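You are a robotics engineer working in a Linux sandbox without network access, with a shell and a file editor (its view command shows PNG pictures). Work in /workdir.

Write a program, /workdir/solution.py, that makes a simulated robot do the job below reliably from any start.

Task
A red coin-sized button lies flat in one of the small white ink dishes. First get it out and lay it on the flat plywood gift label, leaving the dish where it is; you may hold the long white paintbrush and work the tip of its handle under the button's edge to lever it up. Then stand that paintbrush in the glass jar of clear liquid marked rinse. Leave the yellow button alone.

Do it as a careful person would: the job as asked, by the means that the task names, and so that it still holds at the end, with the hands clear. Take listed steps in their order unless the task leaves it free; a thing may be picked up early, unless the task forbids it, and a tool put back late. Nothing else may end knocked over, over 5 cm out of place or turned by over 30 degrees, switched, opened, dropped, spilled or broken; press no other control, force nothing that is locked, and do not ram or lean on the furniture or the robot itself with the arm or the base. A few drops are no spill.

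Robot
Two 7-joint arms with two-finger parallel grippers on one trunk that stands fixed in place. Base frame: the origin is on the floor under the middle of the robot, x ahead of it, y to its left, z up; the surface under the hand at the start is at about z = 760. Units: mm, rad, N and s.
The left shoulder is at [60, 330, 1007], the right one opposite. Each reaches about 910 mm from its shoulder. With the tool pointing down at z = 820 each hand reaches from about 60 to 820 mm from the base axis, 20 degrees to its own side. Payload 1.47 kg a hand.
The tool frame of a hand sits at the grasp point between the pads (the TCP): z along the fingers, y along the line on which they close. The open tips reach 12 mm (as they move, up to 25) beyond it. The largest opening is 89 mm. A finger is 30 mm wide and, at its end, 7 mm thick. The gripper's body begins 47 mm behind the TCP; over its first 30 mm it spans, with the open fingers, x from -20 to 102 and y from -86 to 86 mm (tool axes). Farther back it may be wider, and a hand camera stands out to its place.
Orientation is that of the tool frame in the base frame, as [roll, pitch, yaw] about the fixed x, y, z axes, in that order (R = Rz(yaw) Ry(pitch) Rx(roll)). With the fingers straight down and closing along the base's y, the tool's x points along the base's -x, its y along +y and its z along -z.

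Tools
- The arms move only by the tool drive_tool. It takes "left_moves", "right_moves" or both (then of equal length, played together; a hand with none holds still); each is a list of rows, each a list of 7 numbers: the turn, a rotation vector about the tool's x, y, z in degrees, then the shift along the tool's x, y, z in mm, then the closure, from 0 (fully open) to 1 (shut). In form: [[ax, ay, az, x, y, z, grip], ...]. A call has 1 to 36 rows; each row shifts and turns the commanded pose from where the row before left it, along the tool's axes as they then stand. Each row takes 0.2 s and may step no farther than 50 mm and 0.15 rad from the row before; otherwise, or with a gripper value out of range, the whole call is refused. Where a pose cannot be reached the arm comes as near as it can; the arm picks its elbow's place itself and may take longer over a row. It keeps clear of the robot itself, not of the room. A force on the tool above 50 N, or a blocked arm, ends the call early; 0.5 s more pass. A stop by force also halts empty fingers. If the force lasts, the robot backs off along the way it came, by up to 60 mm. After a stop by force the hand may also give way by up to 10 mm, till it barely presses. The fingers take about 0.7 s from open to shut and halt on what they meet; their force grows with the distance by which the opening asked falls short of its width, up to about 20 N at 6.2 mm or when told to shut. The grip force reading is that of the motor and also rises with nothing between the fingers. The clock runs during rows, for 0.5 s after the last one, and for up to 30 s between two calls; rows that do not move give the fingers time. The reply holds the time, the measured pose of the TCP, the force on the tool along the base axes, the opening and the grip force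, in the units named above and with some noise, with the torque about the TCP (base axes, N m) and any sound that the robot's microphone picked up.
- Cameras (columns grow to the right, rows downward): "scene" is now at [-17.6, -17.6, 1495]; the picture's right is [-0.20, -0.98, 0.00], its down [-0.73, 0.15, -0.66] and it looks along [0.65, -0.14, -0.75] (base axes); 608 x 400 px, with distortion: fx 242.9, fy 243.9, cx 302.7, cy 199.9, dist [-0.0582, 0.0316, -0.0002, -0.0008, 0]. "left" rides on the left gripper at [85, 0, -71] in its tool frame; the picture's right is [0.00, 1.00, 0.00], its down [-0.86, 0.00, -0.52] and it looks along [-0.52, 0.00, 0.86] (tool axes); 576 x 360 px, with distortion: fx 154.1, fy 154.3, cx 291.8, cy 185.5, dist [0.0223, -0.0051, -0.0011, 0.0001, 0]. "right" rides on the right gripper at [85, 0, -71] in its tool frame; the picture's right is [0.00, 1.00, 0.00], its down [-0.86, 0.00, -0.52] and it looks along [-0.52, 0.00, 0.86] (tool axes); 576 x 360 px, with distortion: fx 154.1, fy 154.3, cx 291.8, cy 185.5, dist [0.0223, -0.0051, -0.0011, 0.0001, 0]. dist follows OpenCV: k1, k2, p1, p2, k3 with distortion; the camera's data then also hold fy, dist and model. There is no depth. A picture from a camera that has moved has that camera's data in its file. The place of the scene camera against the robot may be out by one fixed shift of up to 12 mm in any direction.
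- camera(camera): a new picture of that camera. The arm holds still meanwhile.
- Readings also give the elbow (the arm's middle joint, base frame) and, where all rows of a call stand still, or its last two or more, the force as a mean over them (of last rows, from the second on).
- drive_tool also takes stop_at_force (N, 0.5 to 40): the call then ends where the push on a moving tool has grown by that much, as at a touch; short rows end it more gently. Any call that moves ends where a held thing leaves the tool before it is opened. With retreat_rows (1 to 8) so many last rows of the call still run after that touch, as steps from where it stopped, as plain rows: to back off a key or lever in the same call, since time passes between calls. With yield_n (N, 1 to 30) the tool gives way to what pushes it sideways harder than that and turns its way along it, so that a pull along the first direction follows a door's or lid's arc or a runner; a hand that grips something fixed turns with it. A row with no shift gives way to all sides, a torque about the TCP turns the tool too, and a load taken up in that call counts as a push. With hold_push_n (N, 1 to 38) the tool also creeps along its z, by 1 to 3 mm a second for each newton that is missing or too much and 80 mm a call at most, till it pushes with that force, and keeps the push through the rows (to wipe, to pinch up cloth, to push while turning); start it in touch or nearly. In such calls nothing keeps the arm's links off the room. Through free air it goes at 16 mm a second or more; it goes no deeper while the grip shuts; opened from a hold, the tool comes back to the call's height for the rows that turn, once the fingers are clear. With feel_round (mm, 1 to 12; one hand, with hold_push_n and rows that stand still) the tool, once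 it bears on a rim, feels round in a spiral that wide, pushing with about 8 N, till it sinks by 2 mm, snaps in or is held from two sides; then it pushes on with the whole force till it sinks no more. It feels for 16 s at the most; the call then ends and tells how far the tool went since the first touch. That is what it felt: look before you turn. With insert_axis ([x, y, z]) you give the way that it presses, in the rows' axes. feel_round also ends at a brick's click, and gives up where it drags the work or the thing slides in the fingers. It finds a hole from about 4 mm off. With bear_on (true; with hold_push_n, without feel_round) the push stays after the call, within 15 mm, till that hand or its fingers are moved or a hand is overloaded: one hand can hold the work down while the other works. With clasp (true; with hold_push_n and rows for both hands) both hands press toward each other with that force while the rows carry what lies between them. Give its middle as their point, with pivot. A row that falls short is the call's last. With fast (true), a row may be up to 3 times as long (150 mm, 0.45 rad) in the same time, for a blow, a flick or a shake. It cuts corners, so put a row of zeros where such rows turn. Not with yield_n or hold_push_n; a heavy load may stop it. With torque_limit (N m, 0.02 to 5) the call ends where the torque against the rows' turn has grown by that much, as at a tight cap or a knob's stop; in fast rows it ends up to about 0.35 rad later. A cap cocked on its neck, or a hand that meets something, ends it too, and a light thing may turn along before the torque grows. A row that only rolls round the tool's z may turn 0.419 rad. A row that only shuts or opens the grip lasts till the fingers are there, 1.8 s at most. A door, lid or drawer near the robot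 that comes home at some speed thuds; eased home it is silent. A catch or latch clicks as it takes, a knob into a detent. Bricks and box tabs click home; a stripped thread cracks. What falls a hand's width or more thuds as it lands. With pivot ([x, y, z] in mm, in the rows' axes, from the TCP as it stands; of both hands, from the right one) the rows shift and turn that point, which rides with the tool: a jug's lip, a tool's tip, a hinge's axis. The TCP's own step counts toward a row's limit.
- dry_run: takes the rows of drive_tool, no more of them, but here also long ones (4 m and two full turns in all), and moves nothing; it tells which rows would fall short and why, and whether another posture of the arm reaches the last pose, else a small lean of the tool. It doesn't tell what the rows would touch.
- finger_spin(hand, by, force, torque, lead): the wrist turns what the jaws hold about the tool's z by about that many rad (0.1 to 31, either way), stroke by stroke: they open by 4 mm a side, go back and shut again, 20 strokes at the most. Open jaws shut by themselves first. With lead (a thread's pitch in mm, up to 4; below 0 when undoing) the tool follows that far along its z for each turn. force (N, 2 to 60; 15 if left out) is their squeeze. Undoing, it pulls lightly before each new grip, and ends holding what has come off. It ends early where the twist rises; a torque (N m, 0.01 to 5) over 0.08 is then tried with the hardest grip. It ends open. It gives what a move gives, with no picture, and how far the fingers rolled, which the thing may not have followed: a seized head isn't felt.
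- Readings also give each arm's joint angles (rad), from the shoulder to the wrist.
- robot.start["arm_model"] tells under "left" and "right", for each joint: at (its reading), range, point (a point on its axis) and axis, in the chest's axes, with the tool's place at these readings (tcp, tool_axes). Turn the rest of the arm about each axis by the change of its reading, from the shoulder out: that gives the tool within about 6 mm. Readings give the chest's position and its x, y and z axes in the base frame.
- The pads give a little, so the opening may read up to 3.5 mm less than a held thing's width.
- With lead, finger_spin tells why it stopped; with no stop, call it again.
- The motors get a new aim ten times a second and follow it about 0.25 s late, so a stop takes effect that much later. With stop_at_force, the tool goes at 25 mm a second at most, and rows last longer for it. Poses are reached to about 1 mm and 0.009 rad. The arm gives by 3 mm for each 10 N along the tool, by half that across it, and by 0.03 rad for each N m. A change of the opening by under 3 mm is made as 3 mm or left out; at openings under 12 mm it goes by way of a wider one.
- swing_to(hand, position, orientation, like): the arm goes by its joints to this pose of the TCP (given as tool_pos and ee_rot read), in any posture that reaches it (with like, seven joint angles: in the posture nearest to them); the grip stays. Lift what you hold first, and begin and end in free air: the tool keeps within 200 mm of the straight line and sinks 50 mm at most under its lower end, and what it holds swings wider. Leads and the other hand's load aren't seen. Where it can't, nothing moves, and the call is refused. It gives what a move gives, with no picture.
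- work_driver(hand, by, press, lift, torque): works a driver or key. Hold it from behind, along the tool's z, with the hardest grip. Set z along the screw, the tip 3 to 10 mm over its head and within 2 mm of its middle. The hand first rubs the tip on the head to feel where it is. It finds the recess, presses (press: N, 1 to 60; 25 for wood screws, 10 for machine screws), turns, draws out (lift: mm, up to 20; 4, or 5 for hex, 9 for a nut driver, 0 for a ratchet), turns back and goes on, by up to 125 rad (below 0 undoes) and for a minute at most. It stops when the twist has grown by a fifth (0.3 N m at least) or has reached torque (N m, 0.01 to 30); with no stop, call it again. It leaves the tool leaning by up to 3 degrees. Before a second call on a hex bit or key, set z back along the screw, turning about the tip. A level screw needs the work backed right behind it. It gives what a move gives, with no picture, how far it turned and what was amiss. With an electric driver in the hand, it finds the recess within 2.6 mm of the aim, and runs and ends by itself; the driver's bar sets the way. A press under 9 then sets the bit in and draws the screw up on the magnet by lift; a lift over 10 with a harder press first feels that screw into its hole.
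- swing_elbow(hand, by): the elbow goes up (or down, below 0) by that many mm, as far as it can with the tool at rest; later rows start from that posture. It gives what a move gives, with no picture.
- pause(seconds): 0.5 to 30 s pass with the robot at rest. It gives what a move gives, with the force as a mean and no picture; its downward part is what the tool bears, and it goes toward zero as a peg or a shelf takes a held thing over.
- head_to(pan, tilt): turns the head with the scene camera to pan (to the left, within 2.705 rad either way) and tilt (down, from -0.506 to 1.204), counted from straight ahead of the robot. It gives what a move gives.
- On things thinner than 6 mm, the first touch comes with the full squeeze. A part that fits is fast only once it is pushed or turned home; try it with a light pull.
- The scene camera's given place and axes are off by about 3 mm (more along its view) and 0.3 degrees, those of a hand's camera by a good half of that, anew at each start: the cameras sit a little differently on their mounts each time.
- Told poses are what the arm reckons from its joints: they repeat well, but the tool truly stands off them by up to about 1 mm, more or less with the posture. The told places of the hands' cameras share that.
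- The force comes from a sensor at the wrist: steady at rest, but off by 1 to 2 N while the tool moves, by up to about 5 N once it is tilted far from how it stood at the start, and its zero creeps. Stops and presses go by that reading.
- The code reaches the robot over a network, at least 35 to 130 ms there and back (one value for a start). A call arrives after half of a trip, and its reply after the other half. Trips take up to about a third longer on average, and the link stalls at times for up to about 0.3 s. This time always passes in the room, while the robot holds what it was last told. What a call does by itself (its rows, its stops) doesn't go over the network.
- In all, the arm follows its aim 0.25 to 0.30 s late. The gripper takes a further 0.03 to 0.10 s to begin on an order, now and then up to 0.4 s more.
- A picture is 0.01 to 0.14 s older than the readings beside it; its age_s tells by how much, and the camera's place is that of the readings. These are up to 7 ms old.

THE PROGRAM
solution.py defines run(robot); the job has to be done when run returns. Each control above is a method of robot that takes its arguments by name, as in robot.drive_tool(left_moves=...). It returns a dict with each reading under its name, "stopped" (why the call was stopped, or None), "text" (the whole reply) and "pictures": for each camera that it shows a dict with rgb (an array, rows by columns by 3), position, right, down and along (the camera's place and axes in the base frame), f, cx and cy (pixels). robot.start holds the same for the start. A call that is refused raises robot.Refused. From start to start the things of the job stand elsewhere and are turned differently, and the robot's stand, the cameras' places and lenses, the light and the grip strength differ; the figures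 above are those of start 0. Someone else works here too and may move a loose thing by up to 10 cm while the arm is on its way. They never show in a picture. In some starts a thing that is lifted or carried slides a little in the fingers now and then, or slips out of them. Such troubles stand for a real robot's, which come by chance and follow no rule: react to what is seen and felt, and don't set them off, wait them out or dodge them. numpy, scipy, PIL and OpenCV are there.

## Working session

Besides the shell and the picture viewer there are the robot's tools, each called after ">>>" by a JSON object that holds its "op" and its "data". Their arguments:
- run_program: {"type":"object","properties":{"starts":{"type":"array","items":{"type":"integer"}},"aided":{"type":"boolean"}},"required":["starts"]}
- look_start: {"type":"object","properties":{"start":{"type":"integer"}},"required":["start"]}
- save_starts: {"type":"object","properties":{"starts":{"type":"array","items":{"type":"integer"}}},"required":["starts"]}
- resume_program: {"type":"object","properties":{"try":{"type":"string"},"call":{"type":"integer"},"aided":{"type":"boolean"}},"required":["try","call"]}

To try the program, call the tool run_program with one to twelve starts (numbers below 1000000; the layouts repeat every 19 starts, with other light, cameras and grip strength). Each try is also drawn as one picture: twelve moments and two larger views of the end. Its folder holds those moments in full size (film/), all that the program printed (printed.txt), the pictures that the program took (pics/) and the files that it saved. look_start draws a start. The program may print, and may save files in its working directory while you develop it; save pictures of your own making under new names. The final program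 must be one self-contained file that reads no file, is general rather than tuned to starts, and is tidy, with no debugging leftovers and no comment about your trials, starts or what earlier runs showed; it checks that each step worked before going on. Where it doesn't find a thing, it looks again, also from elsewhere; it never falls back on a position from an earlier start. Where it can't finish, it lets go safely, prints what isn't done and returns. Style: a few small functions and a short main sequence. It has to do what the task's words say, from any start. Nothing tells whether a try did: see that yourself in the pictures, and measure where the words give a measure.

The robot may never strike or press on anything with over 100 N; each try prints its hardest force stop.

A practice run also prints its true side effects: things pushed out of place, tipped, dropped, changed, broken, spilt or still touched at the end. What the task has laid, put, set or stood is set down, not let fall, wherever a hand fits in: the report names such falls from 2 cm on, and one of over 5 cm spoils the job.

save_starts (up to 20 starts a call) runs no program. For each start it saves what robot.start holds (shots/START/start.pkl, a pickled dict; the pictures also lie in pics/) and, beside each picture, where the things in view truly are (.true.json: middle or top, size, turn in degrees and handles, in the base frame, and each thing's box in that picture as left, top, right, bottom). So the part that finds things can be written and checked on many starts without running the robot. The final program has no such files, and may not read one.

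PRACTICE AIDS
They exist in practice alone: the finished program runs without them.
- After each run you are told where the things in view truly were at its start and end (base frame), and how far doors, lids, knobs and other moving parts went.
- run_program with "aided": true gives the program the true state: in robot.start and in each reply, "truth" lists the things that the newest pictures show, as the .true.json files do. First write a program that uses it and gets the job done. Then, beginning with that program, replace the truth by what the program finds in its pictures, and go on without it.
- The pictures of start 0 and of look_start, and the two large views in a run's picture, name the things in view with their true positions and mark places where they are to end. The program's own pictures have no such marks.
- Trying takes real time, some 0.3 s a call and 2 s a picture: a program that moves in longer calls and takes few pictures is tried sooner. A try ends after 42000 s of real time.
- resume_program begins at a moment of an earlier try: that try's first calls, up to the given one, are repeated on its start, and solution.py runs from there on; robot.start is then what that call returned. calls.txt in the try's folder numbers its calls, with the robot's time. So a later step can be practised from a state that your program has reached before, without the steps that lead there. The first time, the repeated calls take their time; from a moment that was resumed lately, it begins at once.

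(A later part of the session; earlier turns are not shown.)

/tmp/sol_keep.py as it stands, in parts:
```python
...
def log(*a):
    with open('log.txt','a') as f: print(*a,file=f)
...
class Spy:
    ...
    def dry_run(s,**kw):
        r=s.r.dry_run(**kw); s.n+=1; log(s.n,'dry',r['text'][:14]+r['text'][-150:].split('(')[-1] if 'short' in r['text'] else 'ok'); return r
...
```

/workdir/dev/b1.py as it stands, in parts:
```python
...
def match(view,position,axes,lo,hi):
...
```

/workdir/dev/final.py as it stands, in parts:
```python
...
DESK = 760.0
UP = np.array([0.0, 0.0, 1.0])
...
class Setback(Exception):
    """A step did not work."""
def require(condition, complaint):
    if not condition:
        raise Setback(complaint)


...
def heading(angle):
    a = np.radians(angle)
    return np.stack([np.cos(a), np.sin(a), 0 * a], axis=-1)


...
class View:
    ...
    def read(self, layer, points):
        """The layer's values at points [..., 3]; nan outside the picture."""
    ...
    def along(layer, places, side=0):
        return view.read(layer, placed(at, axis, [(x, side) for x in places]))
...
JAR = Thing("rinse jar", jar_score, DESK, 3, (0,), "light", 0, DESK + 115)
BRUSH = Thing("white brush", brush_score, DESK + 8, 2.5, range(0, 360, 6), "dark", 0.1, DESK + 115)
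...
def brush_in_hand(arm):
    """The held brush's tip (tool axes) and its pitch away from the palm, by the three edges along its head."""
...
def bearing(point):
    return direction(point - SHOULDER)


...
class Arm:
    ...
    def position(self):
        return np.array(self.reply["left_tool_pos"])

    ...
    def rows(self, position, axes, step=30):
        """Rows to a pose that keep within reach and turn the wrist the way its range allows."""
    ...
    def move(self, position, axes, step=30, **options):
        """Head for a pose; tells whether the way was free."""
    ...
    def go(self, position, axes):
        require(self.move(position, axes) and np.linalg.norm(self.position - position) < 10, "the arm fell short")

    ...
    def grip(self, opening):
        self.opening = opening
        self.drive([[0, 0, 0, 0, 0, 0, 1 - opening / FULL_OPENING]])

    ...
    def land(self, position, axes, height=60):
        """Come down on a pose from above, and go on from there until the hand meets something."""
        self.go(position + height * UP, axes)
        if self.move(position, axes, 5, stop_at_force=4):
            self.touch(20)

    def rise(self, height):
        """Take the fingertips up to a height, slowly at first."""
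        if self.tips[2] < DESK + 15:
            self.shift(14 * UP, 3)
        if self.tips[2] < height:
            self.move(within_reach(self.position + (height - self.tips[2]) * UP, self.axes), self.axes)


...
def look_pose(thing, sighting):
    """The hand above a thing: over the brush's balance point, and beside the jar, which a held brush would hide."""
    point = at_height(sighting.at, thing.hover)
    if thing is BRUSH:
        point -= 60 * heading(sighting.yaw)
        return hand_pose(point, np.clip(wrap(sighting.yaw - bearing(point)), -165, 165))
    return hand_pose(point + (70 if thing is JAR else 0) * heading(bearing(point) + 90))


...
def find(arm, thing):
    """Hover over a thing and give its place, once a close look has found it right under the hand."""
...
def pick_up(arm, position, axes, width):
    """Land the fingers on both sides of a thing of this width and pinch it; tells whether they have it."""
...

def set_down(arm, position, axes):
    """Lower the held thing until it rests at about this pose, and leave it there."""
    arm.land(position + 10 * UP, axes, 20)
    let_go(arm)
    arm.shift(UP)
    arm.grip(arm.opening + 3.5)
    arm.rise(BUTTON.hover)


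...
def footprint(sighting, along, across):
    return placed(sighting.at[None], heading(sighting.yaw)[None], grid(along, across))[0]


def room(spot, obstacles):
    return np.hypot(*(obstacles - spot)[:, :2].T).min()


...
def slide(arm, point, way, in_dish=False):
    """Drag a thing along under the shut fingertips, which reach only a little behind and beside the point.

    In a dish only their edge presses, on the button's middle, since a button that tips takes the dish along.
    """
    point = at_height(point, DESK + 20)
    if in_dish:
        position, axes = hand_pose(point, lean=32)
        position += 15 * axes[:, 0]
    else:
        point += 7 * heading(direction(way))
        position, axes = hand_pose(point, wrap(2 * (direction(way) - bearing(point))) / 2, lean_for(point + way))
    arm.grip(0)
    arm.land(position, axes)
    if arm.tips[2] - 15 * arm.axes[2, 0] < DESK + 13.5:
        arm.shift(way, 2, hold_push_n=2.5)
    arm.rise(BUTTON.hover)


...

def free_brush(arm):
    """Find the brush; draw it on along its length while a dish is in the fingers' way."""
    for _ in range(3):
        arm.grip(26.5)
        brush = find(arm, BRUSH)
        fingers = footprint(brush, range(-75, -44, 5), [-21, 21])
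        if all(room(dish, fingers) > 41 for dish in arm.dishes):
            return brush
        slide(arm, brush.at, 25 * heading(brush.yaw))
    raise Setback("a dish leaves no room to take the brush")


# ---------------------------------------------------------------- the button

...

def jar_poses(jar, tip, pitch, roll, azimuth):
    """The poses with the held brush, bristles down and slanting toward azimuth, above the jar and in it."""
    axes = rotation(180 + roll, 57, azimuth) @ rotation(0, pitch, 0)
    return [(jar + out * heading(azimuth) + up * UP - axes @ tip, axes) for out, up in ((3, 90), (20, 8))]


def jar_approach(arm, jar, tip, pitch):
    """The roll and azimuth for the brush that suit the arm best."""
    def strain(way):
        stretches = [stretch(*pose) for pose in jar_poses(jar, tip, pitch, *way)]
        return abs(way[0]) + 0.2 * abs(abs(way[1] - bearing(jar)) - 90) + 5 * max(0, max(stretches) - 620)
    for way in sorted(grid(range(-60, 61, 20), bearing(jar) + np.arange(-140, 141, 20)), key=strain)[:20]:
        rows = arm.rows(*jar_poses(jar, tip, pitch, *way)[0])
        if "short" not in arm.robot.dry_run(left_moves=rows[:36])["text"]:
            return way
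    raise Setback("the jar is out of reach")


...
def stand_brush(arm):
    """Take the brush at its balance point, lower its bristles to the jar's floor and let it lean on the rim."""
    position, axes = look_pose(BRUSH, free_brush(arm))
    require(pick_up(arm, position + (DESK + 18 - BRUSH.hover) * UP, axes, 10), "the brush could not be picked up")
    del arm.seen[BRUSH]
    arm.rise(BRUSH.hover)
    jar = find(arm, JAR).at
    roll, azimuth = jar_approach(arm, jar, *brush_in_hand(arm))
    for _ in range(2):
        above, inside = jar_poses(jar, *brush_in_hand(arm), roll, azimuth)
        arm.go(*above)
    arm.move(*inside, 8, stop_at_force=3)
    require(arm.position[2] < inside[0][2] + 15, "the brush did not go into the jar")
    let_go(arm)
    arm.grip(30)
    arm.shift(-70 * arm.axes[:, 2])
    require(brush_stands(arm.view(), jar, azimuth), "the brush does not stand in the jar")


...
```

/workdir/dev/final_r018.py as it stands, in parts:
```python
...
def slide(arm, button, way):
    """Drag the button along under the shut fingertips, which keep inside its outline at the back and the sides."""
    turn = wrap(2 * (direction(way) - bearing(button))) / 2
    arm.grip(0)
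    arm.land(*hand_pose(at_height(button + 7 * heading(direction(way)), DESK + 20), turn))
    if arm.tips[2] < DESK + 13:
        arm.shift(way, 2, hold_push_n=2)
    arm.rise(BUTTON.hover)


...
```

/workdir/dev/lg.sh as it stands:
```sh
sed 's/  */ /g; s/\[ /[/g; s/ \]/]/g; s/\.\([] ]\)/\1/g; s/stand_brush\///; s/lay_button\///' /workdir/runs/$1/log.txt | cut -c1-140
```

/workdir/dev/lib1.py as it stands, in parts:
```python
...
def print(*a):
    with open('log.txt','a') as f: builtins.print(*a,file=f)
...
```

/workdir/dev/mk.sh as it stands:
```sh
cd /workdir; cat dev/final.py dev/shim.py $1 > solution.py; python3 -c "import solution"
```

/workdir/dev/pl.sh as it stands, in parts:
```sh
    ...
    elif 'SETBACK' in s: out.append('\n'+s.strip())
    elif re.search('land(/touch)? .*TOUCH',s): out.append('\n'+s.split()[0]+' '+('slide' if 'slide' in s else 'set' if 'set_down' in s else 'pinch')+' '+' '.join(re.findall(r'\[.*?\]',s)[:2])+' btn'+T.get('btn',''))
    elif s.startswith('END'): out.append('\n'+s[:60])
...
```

View /workdir/v.png

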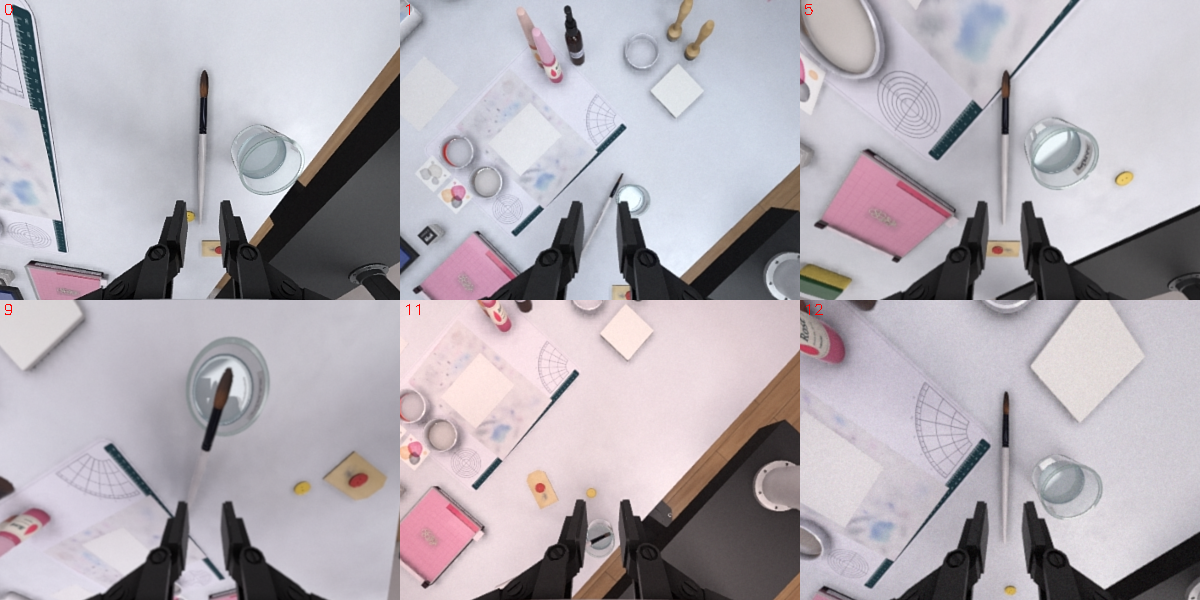

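```bash
cd /workdir; cp dev/final.py dev/final_r033.py; python3 - <<'EOF'
s=open('dev/final.py').read()
def rep(old,new):
    global s
    assert old in s, old
    s=s.replace(old,new)
rep("(70 if thing is JAR else 0)","(100 if thing is JAR else 0)")
rep('''    """Find the brush; draw it on along its length while a dish is in the fingers' way."""
    for _ in range(3):
        arm.grip(26.5)
        brush = find(arm, BRUSH)
        fingers = footprint(brush, range(-75, -44, 5), [-21, 21])
        if all(room(dish, fingers) > 41 for dish in arm.dishes):
            return brush
        slide(arm, brush.at, 25 * heading(brush.yaw))
    raise Setback("a dish leaves no room to take the brush")
''','''    """Find the brush; draw it along its length, by its ferrule or its tail, while a dish or the jar is in the way."""
    for _ in range(4):
        arm.grip(26.5)
        brush = find(arm, BRUSH)
        fingers, knuckles = (footprint(brush, range(-75, -44, 5), [-half, half]) for half in (21, 52))
        vessels = [(dish, fingers) for dish in arm.dishes] + [(arm.seen[JAR].at, np.r_[fingers, knuckles])]
        in_the_way = [vessel for vessel, hand in vessels if room(vessel, hand) < 41]
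        if not in_the_way:
            return brush
        axis = heading(brush.yaw)
        place, way = (0, 30) if (in_the_way[0] - brush.at) @ axis < -60 else (-130, -30)
        slide(arm, brush.at + place * axis, way * axis)
    raise Setback("there is no room to take the brush")
''')
rep('''slanting toward azimuth, above the jar and in it."""''','''slanting toward azimuth: beside, above and in the jar."""''')
rep("((3, 90), (20, 8))","((110, 90), (3, 90), (20, 8))")
rep('''    roll, azimuth = jar_approach(arm, jar, *brush_in_hand(arm))
    for _ in range(2):
        above, inside = jar_poses(jar, *brush_in_hand(arm), roll, azimuth)
        arm.go(*above)
    arm.move(*inside, 8, stop_at_force=3)
    require(arm.position[2] < inside[0][2] + 15, "the brush did not go into the jar")
''','''    tip, pitch = brush_in_hand(arm)
    roll, azimuth = jar_approach(arm, jar, tip, pitch)
    arm.go(*jar_poses(jar, tip, pitch, roll, azimuth)[0])
    _, above, inside = jar_poses(jar, *brush_in_hand(arm), roll, azimuth)
    with suppress(Setback):     # a brush that slips out now may still come to stand in the jar
        arm.go(*above)
        arm.move(*inside, 8, stop_at_force=3)
    require(arm.taken_at is None or arm.position[2] < inside[0][2] + 15, "the brush did not go into the jar")
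''')
rep('''        rows = arm.rows(*jar_poses(jar, tip, pitch, *way)[0])
        if "short" not in arm.robot.dry_run(left_moves=rows[:36])["text"]:
''','''        routes = (arm.rows(*pose) for pose in jar_poses(jar, tip, pitch, *way)[:2])
        if all("short" not in arm.robot.dry_run(left_moves=rows[:36])["text"] for rows in routes):
''')
open('dev/final.py','w').write(s)
EOF
cp dev/bdrops.py /tmp/e.py; echo "SEED=1; DROPS=2" >> /tmp/e.py; sh dev/mk.sh /tmp/e.py
cat > dev/bl.sh <<'EOF'
sh /workdir/dev/lg.sh $1 | sed -n '/free_brush/,$p' | python3 -c "
import sys,re
T={};out=[];drop=0
for s in sys.stdin:
    if s.startswith(' T'):
        for n,p,t in re.findall(r'(\w+)\((\[.*?\]), -?\d+, (\d+)',s):
            if n in T and n!='brush' and T[n]!=p: out.append(n+p)
            T[n]=p+(' t'+t if n=='brush' else '')
    elif s.startswith('PLACED'): out.append('\nDROP '+last+' -> '+T['brush'])
    elif 'SETBACK' in s: out.append('!'+s.strip()[12:40])
    elif re.search('land(/touch)? .*TOUCH',s): out.append('\n '+s.split()[0]+' '+('slide' if 'slide' in s else 'set' if 'set_down' in s else 'pinch')+' '+re.findall(r'\[.*?\]',s)[0]+' br'+T.get('brush',''))
    elif s.startswith('END'): out.append('\nEND '+T['brush'])
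    if re.match(r'\d+ \d',s): last=s.split()[0]+' '+' '.join(re.findall(r'\[.*?\]',s)[:2])
print(' '.join(out).replace(', ',',')[:900])"
EOF
```

```text
(no output)
```

>>> {"op": "run_program", "data": {"starts": [0,1,5,9,11,12], "aided": true}}

```text
start 0: the program ran to its end; ended at 1021 s after 534 calls; force stops 0; side effects: none; picture: runs/034_start0/film.png
truly, at the start (base frame, mm): red two-hole button middle [749.0, 84.0, 768.0], turned -90.0 degrees; plywood gift label middle [304.0, 13.0, 761.0], turned 20.0 degrees; white filbert brush middle [711.0, 27.0, 767.0], turned 47.0 degrees; rinse jar middle [349.0, -199.0, 792.0], turned -13.0 degrees; yellow two-hole button middle [400.0, -50.0, 762.0], turned -90.0 degrees; platform lid middle [611.0, 279.0, 774.0], turned to -0.2 degrees (shut 0.0, open 172.0); stamping platform middle [612.0, 281.0, 769.0], turned -90.0 degrees; unglazed tile coaster middle [590.0, -385.0, 764.0], turned -90.0 degrees; dish of thinned peach ink middle [749.0, 84.0, 769.0], turned -90.0 degrees; black ink cube lid middle [750.0, 260.0, 776.0], turned -90.0 degrees; black ink cube middle [750.0, 260.0, 768.0], turned -90.0 degrees; grey foam cleaning dauber middle [630.0, -470.0, 795.0], turned -90.0 degrees; three-colour ink swatch middle [782.0, 165.0, 761.0], its own corners [[750.0, 196.0, 760.0], [750.0, 133.0, 762.0], [813.0, 133.0, 762.0], [813.0, 196.0, 760.0]], 100% lying open
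truly, at the end (base frame, mm): red two-hole button middle [309.0, 14.0, 765.0], turned -136.0 degrees; plywood gift label middle [304.0, 13.0, 761.0], turned 20.0 degrees; white filbert brush middle [412.0, -145.0, 765.0], turned 65.0 degrees; rinse jar middle [349.0, -199.0, 792.0], turned -13.0 degrees; yellow two-hole button middle [400.0, -50.0, 762.0], turned -90.0 degrees; unglazed tile coaster middle [590.0, -385.0, 764.0], turned -90.0 degrees; stained paper towel middle [759.0, -52.0, 762.0], its own corners [[613.0, 37.0, 762.0], [619.0, -151.0, 762.0], [904.0, -142.0, 762.0], [898.0, 47.0, 762.0]], 100% lying open; craft mat middle [761.0, -55.0, 761.0], turned -90.0 degrees; white card middle [762.0, -49.0, 763.0], its own corners [[709.0, 22.0, 763.0], [707.0, -118.0, 763.0], [815.0, -119.0, 763.0], [817.0, 20.0, 763.0]], 100% lying open; rose ink bottle middle [816.0, -207.0, 811.0], turned -90.0 degrees; clean mixing dish middle [710.0, -385.0, 767.0], turned -90.0 degrees; grey foam cleaning dauber middle [630.0, -470.0, 795.0], turned -90.0 degrees; felt ink dauber middle [690.0, -470.0, 795.0], turned -90.0 degrees
truly, parts that move: platform lid turns from 0 (shut) to 172 (open) degrees: -0.2 at the start, -0.2 to -0.2 on the way, -0.2 at the end; spray pump slides from 0 (shut) to 6 (open) mm: -0 at the start, -0 to -0 on the way, -0 at the end
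True False ['drop.', 'drop.', 'there is no room to tak', 'there is no room to tak', 'there is no room to tak', 'there is no room to tak', 'there is no room to tak']

start 1: the program ran to its end; ended at 345 s after 202 calls; force stops 0; side effects: none; picture: runs/034_start1/film.png
truly, at the start (base frame, mm): red two-hole button middle [749.0, 34.0, 768.0], turned -90.0 degrees; plywood gift label middle [314.0, -16.0, 761.0], turned 45.0 degrees; white filbert brush middle [711.0, -23.0, 767.0], turned 47.0 degrees; rinse jar middle [489.0, -179.0, 792.0], turned -84.0 degrees; yellow two-hole button middle [400.0, -100.0, 762.0], turned -90.0 degrees; unglazed tile coaster middle [590.0, -435.0, 764.0], turned -90.0 degrees; platform lid middle [611.0, 229.0, 774.0], turned to -0.2 degrees (shut 0.0, open 172.0)
truly, at the end (base frame, mm): red two-hole button middle [316.0, -17.0, 765.0], turned -120.0 degrees; plywood gift label middle [314.0, -16.0, 761.0], turned 45.0 degrees; white filbert brush middle [531.0, -156.0, 854.0], turned -148.0 degrees; rinse jar middle [489.0, -179.0, 792.0], turned -84.0 degrees; yellow two-hole button middle [400.0, -100.0, 762.0], turned -90.0 degrees; unglazed tile coaster middle [590.0, -435.0, 764.0], turned -90.0 degrees; rose ink cap middle [816.0, -257.0, 843.0], turned -90.0 degrees; spray pump middle [810.0, -323.0, 858.0], slid to -0.0 (shut 0.0, open 6.0); stained paper towel middle [758.0, -103.0, 762.0], its own corners [[611.0, -15.0, 762.0], [620.0, -204.0, 762.0], [905.0, -190.0, 762.0], [896.0, -2.0, 762.0]], 100% lying open; craft mat middle [761.0, -105.0, 761.0], turned -90.0 degrees; white card middle [762.0, -99.0, 763.0], its own corners [[708.0, -30.0, 763.0], [708.0, -169.0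, 763.0], [816.0, -169.0, 763.0], [816.0, -30.0, 763.0]], 100% lying open; clean mixing dish middle [710.0, -435.0, 767.0], turned -90.0 degrees; grey foam cleaning dauber middle [630.0, -520.0, 795.0], turned -90.0 degrees; rose ink bottle middle [816.0, -257.0, 811.0], turned -90.0 degrees; alcohol spray bottle middle [810.0, -323.0, 803.0], turned -90.0 degrees; peach ink cap middle [858.0, -261.0, 843.0], turned -90.0 degrees
truly, parts that move: platform lid turns from 0 (shut) to 172 (open) degrees: -0.2 at the start, -0.2 to -0.2 on the way, -0.2 at the end; spray pump slides from 0 (shut) to 6 (open) mm: -0 at the start, -0 to -0 on the way, -0 at the end
True True ['drop.', 'drop.', 'the white brush was not']

start 5: the program ran to its end; ended at 322 s after 199 calls; force stops 0; side effects: brush was dropped, not set down; picture: runs/034_start5/film.png
truly, at the start (base frame, mm): red two-hole button middle [699.0, 134.0, 768.0], turned -90.0 degrees; plywood gift label middle [360.0, 258.0, 761.0], turned -134.0 degrees; white filbert brush middle [661.0, 77.0, 767.0], turned 47.0 degrees; rinse jar middle [473.0, 55.0, 792.0], turned -51.0 degrees; yellow two-hole button middle [350.0, 0.0, 762.0], turned -90.0 degrees; platform lid middle [561.0, 329.0, 774.0], turned to -0.2 degrees (shut 0.0, open 172.0); stamping platform middle [562.0, 331.0, 769.0], turned -90.0 degrees; stained paper towel middle [708.0, -2.0, 762.0], its own corners [[562.0, 86.0, 762.0], [570.0, -103.0, 762.0], [855.0, -91.0, 762.0], [847.0, 98.0, 762.0]], 100% lying open; craft mat middle [711.0, -5.0, 761.0], turned -90.0 degrees; white card middle [712.0, 1.0, 763.0], its own corners [[659.0, 71.0, 762.0], [658.0, -69.0, 763.0], [766.0, -69.0, 763.0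], [767.0, 70.0, 763.0]], 100% lying open; unglazed tile coaster middle [540.0, -335.0, 764.0], turned -90.0 degrees; rose ink cap middle [766.0, -157.0, 843.0], turned -90.0 degrees
truly, at the end (base frame, mm): red two-hole button middle [358.0, 258.0, 765.0], turned -90.0 degrees; plywood gift label middle [360.0, 258.0, 761.0], turned -134.0 degrees; white filbert brush middle [488.0, 99.0, 853.0], turned 10.0 degrees; rinse jar middle [473.0, 55.0, 792.0], turned -51.0 degrees; yellow two-hole button middle [350.0, 0.0, 762.0], turned -90.0 degrees; craft mat middle [712.0, -6.0, 761.0], turned -90.0 degrees; dish of thinned peach ink middle [700.0, 133.0, 769.0], turned -90.0 degrees; stained paper towel middle [732.0, -19.0, 763.0], its own corners [[578.0, 37.0, 764.0], [620.0, -147.0, 762.0], [895.0, -71.0, 760.0], [842.0, 110.0, 762.0]], 100% lying open; white card middle [734.0, -16.0, 763.0], its own corners [[665.0, 39.0, 763.0], [698.0, -96.0, 763.0], [803.0, -71.0, 763.0], [770.0, 65.0, 763.0]], 100% lying open; platform lid middle [561.0, 329.0, 774.0], turned to -0.2 degrees (shut 0.0, open 172.0); stamping platform middle [562.0, 331.0, 769.0], turned -90.0 degrees; three-colour ink swatch middle [732.0, 215.0, 761.0], its own corners [[700.0, 246.0, 760.0], [700.0, 183.0, 762.0], [763.0, 183.0, 762.0], [763.0, 246.0, 760.0]], 100% lying open; dish of thinned rose ink middle [794.0, 131.0, 769.0], turned -90.0 degrees; unglazed tile coaster middle [540.0, -335.0, 764.0], turned -90.0 degrees
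truly, parts that move: platform lid turns from 0 (shut) to 172 (open) degrees: -0.2 at the start, -0.2 to -0.2 on the way, -0.2 at the end; spray pump slides from 0 (shut) to 6 (open) mm: -0 at the start, -0 to -0 on the way, -0 at the end
True True ['drop.', 'drop.']

start 9: the program ran to its end; ended at 1408 s after 523 calls; force stops 0; side effects: none; picture: runs/034_start9/film.png
truly, at the start (base frame, mm): red two-hole button middle [749.0, 134.0, 768.0], turned -90.0 degrees; plywood gift label middle [325.0, 23.0, 761.0], turned -59.0 degrees; white filbert brush middle [711.0, 77.0, 767.0], turned 47.0 degrees; rinse jar middle [460.0, -177.0, 792.0], turned -124.0 degrees; yellow two-hole button middle [400.0, 0.0, 762.0], turned -90.0 degrees; unglazed tile coaster middle [590.0, -335.0, 764.0], turned -90.0 degrees; grey foam cleaning dauber middle [630.0, -420.0, 795.0], turned -90.0 degrees; spray pump middle [810.0, -223.0, 858.0], slid to -0.0 (shut 0.0, open 6.0); rose ink cap middle [816.0, -157.0, 843.0], turned -90.0 degrees; clean mixing dish middle [710.0, -335.0, 767.0], turned -90.0 degrees; sponge middle [620.0, 630.0, 776.0]
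truly, at the end (base frame, mm): red two-hole button middle [327.0, 21.0, 765.0], turned -123.0 degrees; plywood gift label middle [325.0, 23.0, 761.0], turned -59.0 degrees; white filbert brush middle [468.0, -106.0, 765.0], turned 119.0 degrees; rinse jar middle [460.0, -177.0, 792.0], turned -124.0 degrees; yellow two-hole button middle [400.0, 0.0, 762.0], turned -90.0 degrees; rose ink cap middle [816.0, -157.0, 843.0], turned -90.0 degrees; stained paper towel middle [758.0, -2.0, 762.0], its own corners [[612.0, 87.0, 762.0], [619.0, -102.0, 762.0], [904.0, -92.0, 762.0], [897.0, 97.0, 762.0]], 100% lying open; craft mat middle [761.0, -5.0, 761.0], turned -90.0 degrees; white card middle [762.0, 1.0, 763.0], its own corners [[709.0, 71.0, 763.0], [707.0, -68.0, 763.0], [815.0, -69.0, 763.0], [817.0, 70.0, 763.0]], 100% lying open; spray pump middle [810.0, -223.0, 858.0], slid to -0.0 (shut 0.0, open 6.0); rose ink bottle middle [816.0, -157.0, 811.0], turned -90.0 degrees; peach ink cap middle [858.0, -161.0, 843.0], turned -90.0 degrees; dish of thinned peach ink middle [749.0, 134.0, 769.0], turned -90.0 degrees; alcohol spray bottle middle [810.0, -223.0, 803.0], turned -90.0 degrees; unglazed tile coaster middle [590.0, -335.0, 764.0], turned -90.0 degrees; peach ink bottle middle [858.0, -161.0, 811.0], turned -90.0 degrees
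truly, parts that move: spray pump slides from 0 (shut) to 6 (open) mm: -0 at the start, -0 to -0 on the way, -0 at the end; platform lid turns from 0 (shut) to 172 (open) degrees: -0.2 at the start, -0.2 to -0.2 on the way, -0.2 at the end
True False ['drop.', 'there is no room to tak', 'there is no room to tak', 'there is no room to tak', 'there is no room to tak', 'there is no room to tak', 'there is no room to tak']

start 11: the program ran to its end; ended at 439 s after 224 calls; force stops 0; side effects: brush on the floor; brush was dropped, not set down; picture: runs/034_start11/film.png
truly, at the start (base frame, mm): red two-hole button middle [749.0, 134.0, 768.0], turned -90.0 degrees; plywood gift label middle [498.0, 74.0, 761.0], turned 158.0 degrees; white filbert brush middle [711.0, 77.0, 767.0], turned 47.0 degrees; rinse jar middle [320.0, 58.0, 792.0], turned -28.0 degrees; yellow two-hole button middle [400.0, 0.0, 762.0], turned -90.0 degrees; platform lid middle [611.0, 329.0, 774.0], turned to -0.2 degrees (shut 0.0, open 172.0); stamping platform middle [612.0, 331.0, 769.0], turned -90.0 degrees
truly, at the end (base frame, mm): red two-hole button middle [498.0, 75.0, 765.0], turned -105.0 degrees; plywood gift label middle [498.0, 74.0, 761.0], turned 158.0 degrees; white filbert brush middle [287.0, -345.0, 5.0], turned 11.0 degrees; rinse jar middle [320.0, 58.0, 792.0], turned -28.0 degrees; platform lid middle [611.0, 329.0, 774.0], turned to -0.2 degrees (shut 0.0, open 172.0); stamping platform middle [612.0, 331.0, 769.0], turned -90.0 degrees; yellow two-hole button middle [400.0, 0.0, 762.0], turned -90.0 degrees
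truly, parts that move: platform lid turns from 0 (shut) to 172 (open) degrees: -0.2 at the start, -0.2 to -0.2 on the way, -0.2 at the end; spray pump slides from 0 (shut) to 6 (open) mm: -0 at the start, -0 to -0 on the way, -0 at the end
True False ['drop.', 'the white brush was not', 'the white brush was not', 'the white brush was not', 'the white brush was not', 'the white brush was not', 'the white brush was not']

start 12: the program ran to its end; ended at 236 s after 147 calls; force stops 0; side effects: none; picture: runs/034_start12/film.png
truly, at the start (base frame, mm): red two-hole button middle [749.0, 84.0, 768.0], turned -90.0 degrees; plywood gift label middle [427.0, 221.0, 761.0], turned 9.0 degrees; white filbert brush middle [711.0, 27.0, 767.0], turned 47.0 degrees; rinse jar middle [514.0, -270.0, 792.0], turned 172.0 degrees; yellow two-hole button middle [400.0, -50.0, 762.0], turned -90.0 degrees; platform lid middle [611.0, 279.0, 774.0], turned to -0.2 degrees (shut 0.0, open 172.0); stamping platform middle [612.0, 281.0, 769.0], turned -90.0 degrees
truly, at the end (base frame, mm): plywood gift label middle [427.0, 221.0, 761.0], turned 9.0 degrees; white filbert brush middle [560.0, -263.0, 853.0], turned -57.0 degrees; rinse jar middle [514.0, -270.0, 792.0], turned 172.0 degrees; unglazed tile coaster middle [590.0, -385.0, 764.0], turned -90.0 degrees; grey foam cleaning dauber middle [630.0, -470.0, 795.0], turned -90.0 degrees; clean mixing dish middle [710.0, -385.0, 767.0], turned -90.0 degrees; felt ink dauber middle [690.0, -470.0, 795.0], turned -90.0 degrees; spray pump middle [810.0, -273.0, 858.0], slid to -0.0 (shut 0.0, open 6.0); rose ink cap middle [816.0, -207.0, 843.0], turned -90.0 degrees; alcohol spray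 bottle middle [810.0, -273.0, 803.0], turned -90.0 degrees; rose ink bottle middle [816.0, -207.0, 811.0], turned -90.0 degrees; peach ink cap middle [858.0, -211.0, 843.0], turned -90.0 degrees; stained paper towel middle [758.0, -52.0, 762.0], its own corners [[612.0, 36.0, 762.0], [620.0, -153.0, 762.0], [904.0, -141.0, 762.0], [897.0, 48.0, 762.0]], 100% lying open
truly, parts that move: platform lid turns from 0 (shut) to 172 (open) degrees: -0.2 at the start, -0.2 to -0.2 on the way, -0.2 at the end; spray pump slides from 0 (shut) to 6 (open) mm: -0 at the start, -0 to -0 on the way, -0 at the end
True True ['drop.', 'drop.']
```

```bash
cd /workdir; for s in 0 1 5 9 11 12; do echo "== $s"; sh dev/bl.sh 034_start$s | cut -c1-130 | head -12; done
```

```text
== 0

 77 pinch [716 23.9 789.6] br 
DROP 91 [564.1 -72.1 899.4] [-179 -2 -48] -> [576,-57,765] t89 
 100 pinch [582.3 -62.8 785.4] br[576,-57,765] t89 
DROP 119 [428.5 -151.9 912.1] [-180 16 -28] -> [411,-143,765] t90 
 129 slide [477.5 -180.1 793.1] br[411,-143,765] t90 
 139 slide [477.8 -180.5 793.2] br[410,-143,765] t90 
 149 slide [477.6 -180.4 793.3] br[410,-144,765] t90 
 159 slide [478.1 -180 793.5] br[410,-144,765] t90 
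 170 slide [478 -179.8 793.4] br[410,-143,765] t90 
 180 slide [477.6 -180.4 793.2] br[410,-144,765] t90 
 190 slide [477.6 -179.6 793.4] br[410,-144,765] t90 
== 1

 51 pinch [713.1 -26.6 790.9] br 
DROP 68 [522.6 -105.2 939.3] [180 34 25] -> [450,-134,765] t90 
 78 slide [386.8 -154.9 792.7] br[450,-133,765] t90 
 90 slide [364.5 -159.6 792.7] br[429,-139,765] t90 
 101 pinch [412.1 -142.5 785.4] br[403,-148,765] t90 
DROP 117 [530 -125.5 908.5] [180 11 -62] -> [519,-117,765] t90 
 144 slide [482.7 -60.2 792.9] br[519,-117,765] t90 
 156 slide [472.7 -38.4 792.8] br[507,-97,765] t90 
 166 slide [469 -38.2 792.7] br[505,-95,765] t90 
 177 pinch [495.9 -85.3 785.1] br[494,-76,765] t90 
END [531,-156,854] t139
== 5

 89 pinch [667.8 69.7 787.8] br 
DROP 100 [527.7 137.8 900.1] [180 0 -23] -> [539,133,766] t88 
 109 pinch [545.8 127.4 786.3] br[539,133,766] t88 
DROP 125 [493.2 75.5 920.1] [-180 25 -61] -> [521,106,765] t89 
 139 slide [574 53 794.8] br[521,106,765] t89 dish[699,133,769] 
 151 slide [585.8 40.4 795] br[532,95,766] t89 dish[700,133,769] 
 163 slide [597.1 28.3 795] br[543,84,766] t88 
 174 pinch [569.4 56.9 786.4] br[563,63,767] t90 
END [488,99,853] t139
== 9

 50 pinch [717.5 71.9 788.1] br 
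DROP 68 [403.8 -206.4 946.8] [180 53 -147] -> [475,-136,829] t87 
 78 slide [520.6 -82.9 792.5] br[458,-108,765] t90 
 88 slide [520 -82.1 792.6] br[458,-108,765] t90 
 98 slide [520.6 -83 792.6] br[458,-108,765] t90 
 108 slide [519.9 -82 792.8] br[458,-108,765] t90 
 119 slide [520.1 -80.9 792.6] br[458,-108,765] t90 
 129 slide [520.2 -82.5 792.5] br[458,-108,765] t90 
 139 slide [519.4 -81.3 792.9] br[458,-109,765] t90 
 149 slide [519.7 -80.3 792.7] br[458,-109,765] t90 
 160 slide [520.1 -79.8 792.7] br[458,-108,765] t90 
== 11

 51 pinch [717.5 71.4 788.3] br 
DROP 67 [267.5 21.7 946.2] [-179 56 -140] -> [286,-345,5] t90 
END [287,-345,5] t90
== 12

 49 pinch [717.3 22.5 788.6] br 
DROP 66 [566.5 -198.6 903.4] [180 -6 -56] -> [574,-201,765] t89 
 76 slide [531.9 -150.1 792] br[574,-201,765] t89 
 86 slide [529.3 -150.8 792.3] br[574,-200,765] t89 
 97 pinch [563.9 -188.2 785.5] br[557,-181,765] t89 
DROP 113 [472.1 -172 921.1] [180 18 -101] -> [486,-152,765] t90 
 122 pinch [484.9 -162 784.6] br[487,-152,765] t90 
END [560,-263,853] t140
```

```bash
cd /workdir; sh dev/lg.sh 034_start5 | sed -n '/^18[2-9] /,$p' | cut -c1-150 | tail -34; sh dev/lg.sh 034_start0 | sed -n '/^129 /,/^132 /p' | cut -c1-130
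```

```text
182 300.7 pick_up/grip [569.6 56.5 786.7] [-180 0 -45] w 10.0 18.8 F [0 0.1 0.1] 
183 302.4 rise [569.2 56.6 800.1] [-180 0 -45] w 10.0 19.4 F [0.6 0.6 0] 
 T brush([562, 63, 780], 44, 89)
184 303.8 rise [568.5 57.1 900.7] [-180 0 -45] w 10.0 18.9 F [0.1 0.3 -0.3] 
 T brush([562, 63, 881], 44, 89)
185 305.4 find [529.3 138.4 899.7] [180 0 -23] w 10.0 18.2 F [0.3 0.2 0] 
 T brush([521, 141, 881], 68, 90)
 SEE jar 130 1.42 [473.2 55.2] 0 err [0.2 0.2]
 T brush([520, 142, 880], 68, 90)
 HAND [104.2 0 18.1] -1.9
188 dry ok
189 dry ok
190 310.5 [445.4 -10.5 948.6] [-179 59 -113] w 10.0 19.1 F [0.9 -0.4 1.3] 
 T brush([454, 8, 946], 17, 149)
 T brush([453, 8, 946], 17, 149)
 HAND [105.6 0 16.8] -2.5
192 312.2 [486.3 88.3 947.8] [180 59 -114] w 10.0 19.2 F [0.4 -0.4 2] 
 T brush([495, 107, 946], 17, 149)
193 316.2 [481.9 73.5 869] [-180 60 -113] w 10.0 18.4 F [0.3 -0.1 1.7] 
 T brush([490, 92, 867], 17, 150)
194 317.6 let_go/grip [481.8 73.5 869] [-180 60 -113] w 12.8 0.0 F [0.4 -0.1 1.6] 
 T brush([488, 99, 853], 10, 139)
195 318.6 grip [481.9 73.5 869] [-180 60 -113] w 30.0 0.1 F [0 -0.2 1.7] 
196 319.9 [457.6 18.4 903.8] [-180 60 -113] w 30.0 0.1 F [0.4 -0.4 1.6] 
198 321.8 withdraw/rise [457.4 18.1 1027.7] [-180 60 -113] w 30.0 0.1 F [0.2 -0.3 1.7] 
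END {'btn': ([358, 258, 765], -90, 0), 'label': ([360, 258, 761], -134, 0), 'brush': ([488, 99, 853], 10, 139), 'jar': ([473, 55, 792], -51,
129 212.7 slide/land/touch [477.5 -180.1 793.1] [180 0 -30] w 0.0 16.2 F [-0.1 -0.1 0.1] TOUCH
 T brush([411, -143, 765], 60, 91)
130 216.3 free_brush/slide [502.8 -195.1 791.4] [180 0 -30] w 0.0 16.0 F [-0.4 -0.2 0.5] 
 T brush([410, -143, 767], 60, 92)
131 218.7 free_brush/slide/rise [503.1 -195.2 803.5] [180 0 -30] w 0.0 16.1 F [0 -0.2 -0.3] 
 T brush([410, -143, 765], 60, 90)
132 220.1 free_brush/slide/rise [502.5 -194.3 865.6] [180 0 -30] w 0.0 16.2 F [-0.3 -0.2 -0.1] 
```

```bash
cd /workdir; python3 - <<'EOF'
import glob,re
R=[]
for f in sorted(glob.glob('runs/0[1-3]*/log.txt')):
    prev=None;L=open(f).read().split('\n');b=None
    for i,s in enumerate(L):
        m=re.search(r'brush\(\[(\d+), (-?\d+), (\d+)\], (-?\d+), (\d+)\)',s)
        if m:
            n=(int(m[3]),int(m[5]))
            if b and 'let_go' in L[i-1] and n[1]>120: R.append((b[0]-n[0],b[0],b[1],f.split('/')[1]))
            b=n
R.sort(); print(len(R),R[:3],R[-9:])
EOF
sh dev/lg.sh 034_start5 | grep -n "thud\|heard\|held" | cut -c1-150; sed -n '/^12[4-6] /p' runs/034_start5/log.txt | cut -c1-220
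```

```text
46 [(6, 859, 144, '023_start105'), (7, 860, 145, '024_start105'), (8, 860, 144, '026_start15')] [(12, 865, 149, '016_start5'), (12, 866, 148, '016_start21'), (13, 865, 147, '015_start5'), (13, 865, 148, '026_start13'), (13, 865, 149, '011_start23'), (14, 866, 148, '027_start2'), (14, 867, 150, '034_start5'), (15, 871, 157, '012_start49'), (18, 870, 155, '015_start2')]
44:32 51.0 carry_button [536.6 194.3 818.1] [-180 0 -15] w 21.2 0.1 F [-0.3 0.1 0.5] stopped in row 6 (left hand): the held thing left the tool
132:100 160.3 find [527.7 137.8 900.1] [180 0 -23] w 22.5 0.1 F [-0.1 -0.1 -0.4] heard: thud
166:125 197.3 [493.2 75.5 920.1] [-180 25 -61] w 22.0 0.1 F [0.3 -0.3 -0.3] heard: thud
124 dry ok
125 197.3  [493.2  75.5 920.1] [-180   25  -61] w 22.0 0.1 F [ 0.3 -0.3 -0.3]  heard: thud
126 198.8 withdraw/rise [ 493.3   75.2 1037.1] [-180   26  -61] w 22.0 0.0 F [ 0.1 -0.4 -0.7] 
```

```bash
cd /workdir; printf 'def run(robot):\n    robot.pause(seconds=1)\n' > solution.py
```

```text
(no output)
```

>>> {"op": "resume_program", "data": {"try": "034_start5", "call": 126}}

```text
start 5: the program ran to its end; ended at 200 s after 1 calls; force stops 0; side effects: brush was dropped, not set down; picture: runs/035_start5/film.png
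truly, at the start (base frame, mm): red two-hole button middle [699.0, 134.0, 768.0], turned -90.0 degrees; plywood gift label middle [360.0, 258.0, 761.0], turned -134.0 degrees; white filbert brush middle [661.0, 77.0, 767.0], turned 47.0 degrees; rinse jar middle [473.0, 55.0, 792.0], turned -51.0 degrees; yellow two-hole button middle [350.0, 0.0, 762.0], turned -90.0 degrees; platform lid middle [561.0, 329.0, 774.0], turned to -0.2 degrees (shut 0.0, open 172.0); stamping platform middle [562.0, 331.0, 769.0], turned -90.0 degrees; stained paper towel middle [708.0, -2.0, 762.0], its own corners [[562.0, 86.0, 762.0], [570.0, -103.0, 762.0], [855.0, -91.0, 762.0], [847.0, 98.0, 762.0]], 100% lying open; craft mat middle [711.0, -5.0, 761.0], turned -90.0 degrees; white card middle [712.0, 1.0, 763.0], its own corners [[659.0, 71.0, 762.0], [658.0, -69.0, 763.0], [766.0, -69.0, 763.0], [767.0, 70.0, 763.0]], 100% lying open; unglazed tile coaster middle [540.0, -335.0, 764.0], turned -90.0 degrees; rose ink cap middle [766.0, -157.0, 843.0], turned -90.0 degrees
truly, at the end (base frame, mm): red two-hole button middle [358.0, 258.0, 765.0], turned -90.0 degrees; plywood gift label middle [360.0, 258.0, 761.0], turned -134.0 degrees; white filbert brush middle [521.0, 106.0, 765.0], turned 44.0 degrees; rinse jar middle [473.0, 55.0, 792.0], turned -51.0 degrees; yellow two-hole button middle [350.0, 0.0, 762.0], turned -90.0 degrees; dish of thinned peach ink middle [699.0, 133.0, 769.0], turned -90.0 degrees; stained paper towel middle [708.0, -2.0, 762.0], its own corners [[562.0, 86.0, 762.0], [570.0, -102.0, 762.0], [855.0, -91.0, 762.0], [847.0, 98.0, 762.0]], 100% lying open; white card middle [712.0, 1.0, 763.0], its own corners [[659.0, 71.0, 763.0],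 [658.0, -69.0, 763.0], [766.0, -69.0, 763.0], [767.0, 70.0, 763.0]], 100% lying open; craft mat middle [711.0, -5.0, 761.0], turned -90.0 degrees; platform lid middle [561.0, 329.0, 774.0], turned to -0.2 degrees (shut 0.0, open 172.0); stamping platform middle [562.0, 331.0, 769.0], turned -90.0 degrees; three-colour ink swatch middle [732.0, 215.0, 761.0], its own corners [[700.0, 246.0, 760.0], [700.0, 183.0, 762.0], [763.0, 183.0, 762.0], [763.0, 246.0, 760.0]], 100% lying open; black ink cube lid middle [700.0, 310.0, 776.0], turned -90.0 degrees; rose ink cap middle [766.0, -157.0, 843.0], turned -90.0 degrees; dish of thinned rose ink middle [793.0, 131.0, 769.0], turned -90.0 degrees; black ink cube middle [700.0, 310.0, 768.0], turned -90.0 degrees
truly, parts that move: platform lid turns from 0 (shut) to 172 (open) degrees: -0.2 at the start, -0.2 to -0.2 on the way, -0.2 at the end; spray pump slides from 0 (shut) to 6 (open) mm: -0 at the start, -0 to -0 on the way, -0 at the end
```

```bash
cd /workdir; python3 - <<'EOF'
s=open('dev/final.py').read()
def rep(old,new):
    global s
    assert old in s, old
    s=s.replace(old,new)
a=s.index("def free_brush(arm):"); b=s.index("# ---------------------------------------------------------------- the button")
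s=s[:a]+'''def grip_offset(arm, brush):
    """How far ahead of the brush's balance point the fingers clear the dishes, and the knuckles the jar."""
    for offset in (0, 30, -30, 60, -60, -90):
        fingers, knuckles = (footprint(brush, offset + np.arange(-75, -44, 5), [-half, half]) for half in (21, 52))
        if min([room(dish, fingers) for dish in arm.dishes] + [room(arm.seen[JAR].at, np.r_[fingers, knuckles])]) > 41:
            return offset
    raise Setback("there is no room to take the brush")


'''+s[b:]
rep("((110, 90), (3, 90), (20, 8))","((-110, 90), (3, 90), (20, 8))")
rep("0.2 * abs(abs(way[1] - bearing(jar)) - 90)","0.2 * abs(way[1] - bearing(jar) + 90)")
rep('''def jar_poses(jar,''','''def take_brush(arm):
    """Pick the brush up at its balance point; if there is no room there, first lay it farther along."""
    for _ in range(3):
        arm.grip(26.5)
        brush = find(arm, BRUSH)
        way = grip_offset(arm, brush) * heading(brush.yaw)
        position, axes = look_pose(BRUSH, brush._replace(at=brush.at + way))
        require(pick_up(arm, position + (DESK + 18 - BRUSH.hover) * UP, axes, 9), "the brush could not be picked up")
        if not way.any():
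            del arm.seen[BRUSH]
            return
        arm.rise(DESK + 20)
        set_down(arm, arm.taken_at[0] + way, axes)
    raise Setback("the brush could not be laid clear")


def jar_poses(jar,''')
rep('''    """Take the brush at its balance point, lower its bristles to the jar's floor and let it lean on the rim."""
    position, axes = look_pose(BRUSH, free_brush(arm))
    require(pick_up(arm, position + (DESK + 18 - BRUSH.hover) * UP, axes, 10), "the brush could not be picked up")
    del arm.seen[BRUSH]
''','''    """Take the brush, lower its bristles to the jar's floor and let it lean on the rim."""
    take_brush(arm)
''')
rep('''"""Drag a thing along under the shut fingertips''','''"""Drag the button along under the shut fingertips''')
open('dev/final.py','w').write(s)
EOF
cp dev/final.py solution.py; sed -i 's/free_brush/take_brush/' dev/bl.sh
```

```text
(no output)
```

```bash
cd /workdir; cp dev/bdrops.py /tmp/e.py; echo "SEED=1; DROPS=3" >> /tmp/e.py; sh dev/mk.sh /tmp/e.py
```

```text
(no output)
```

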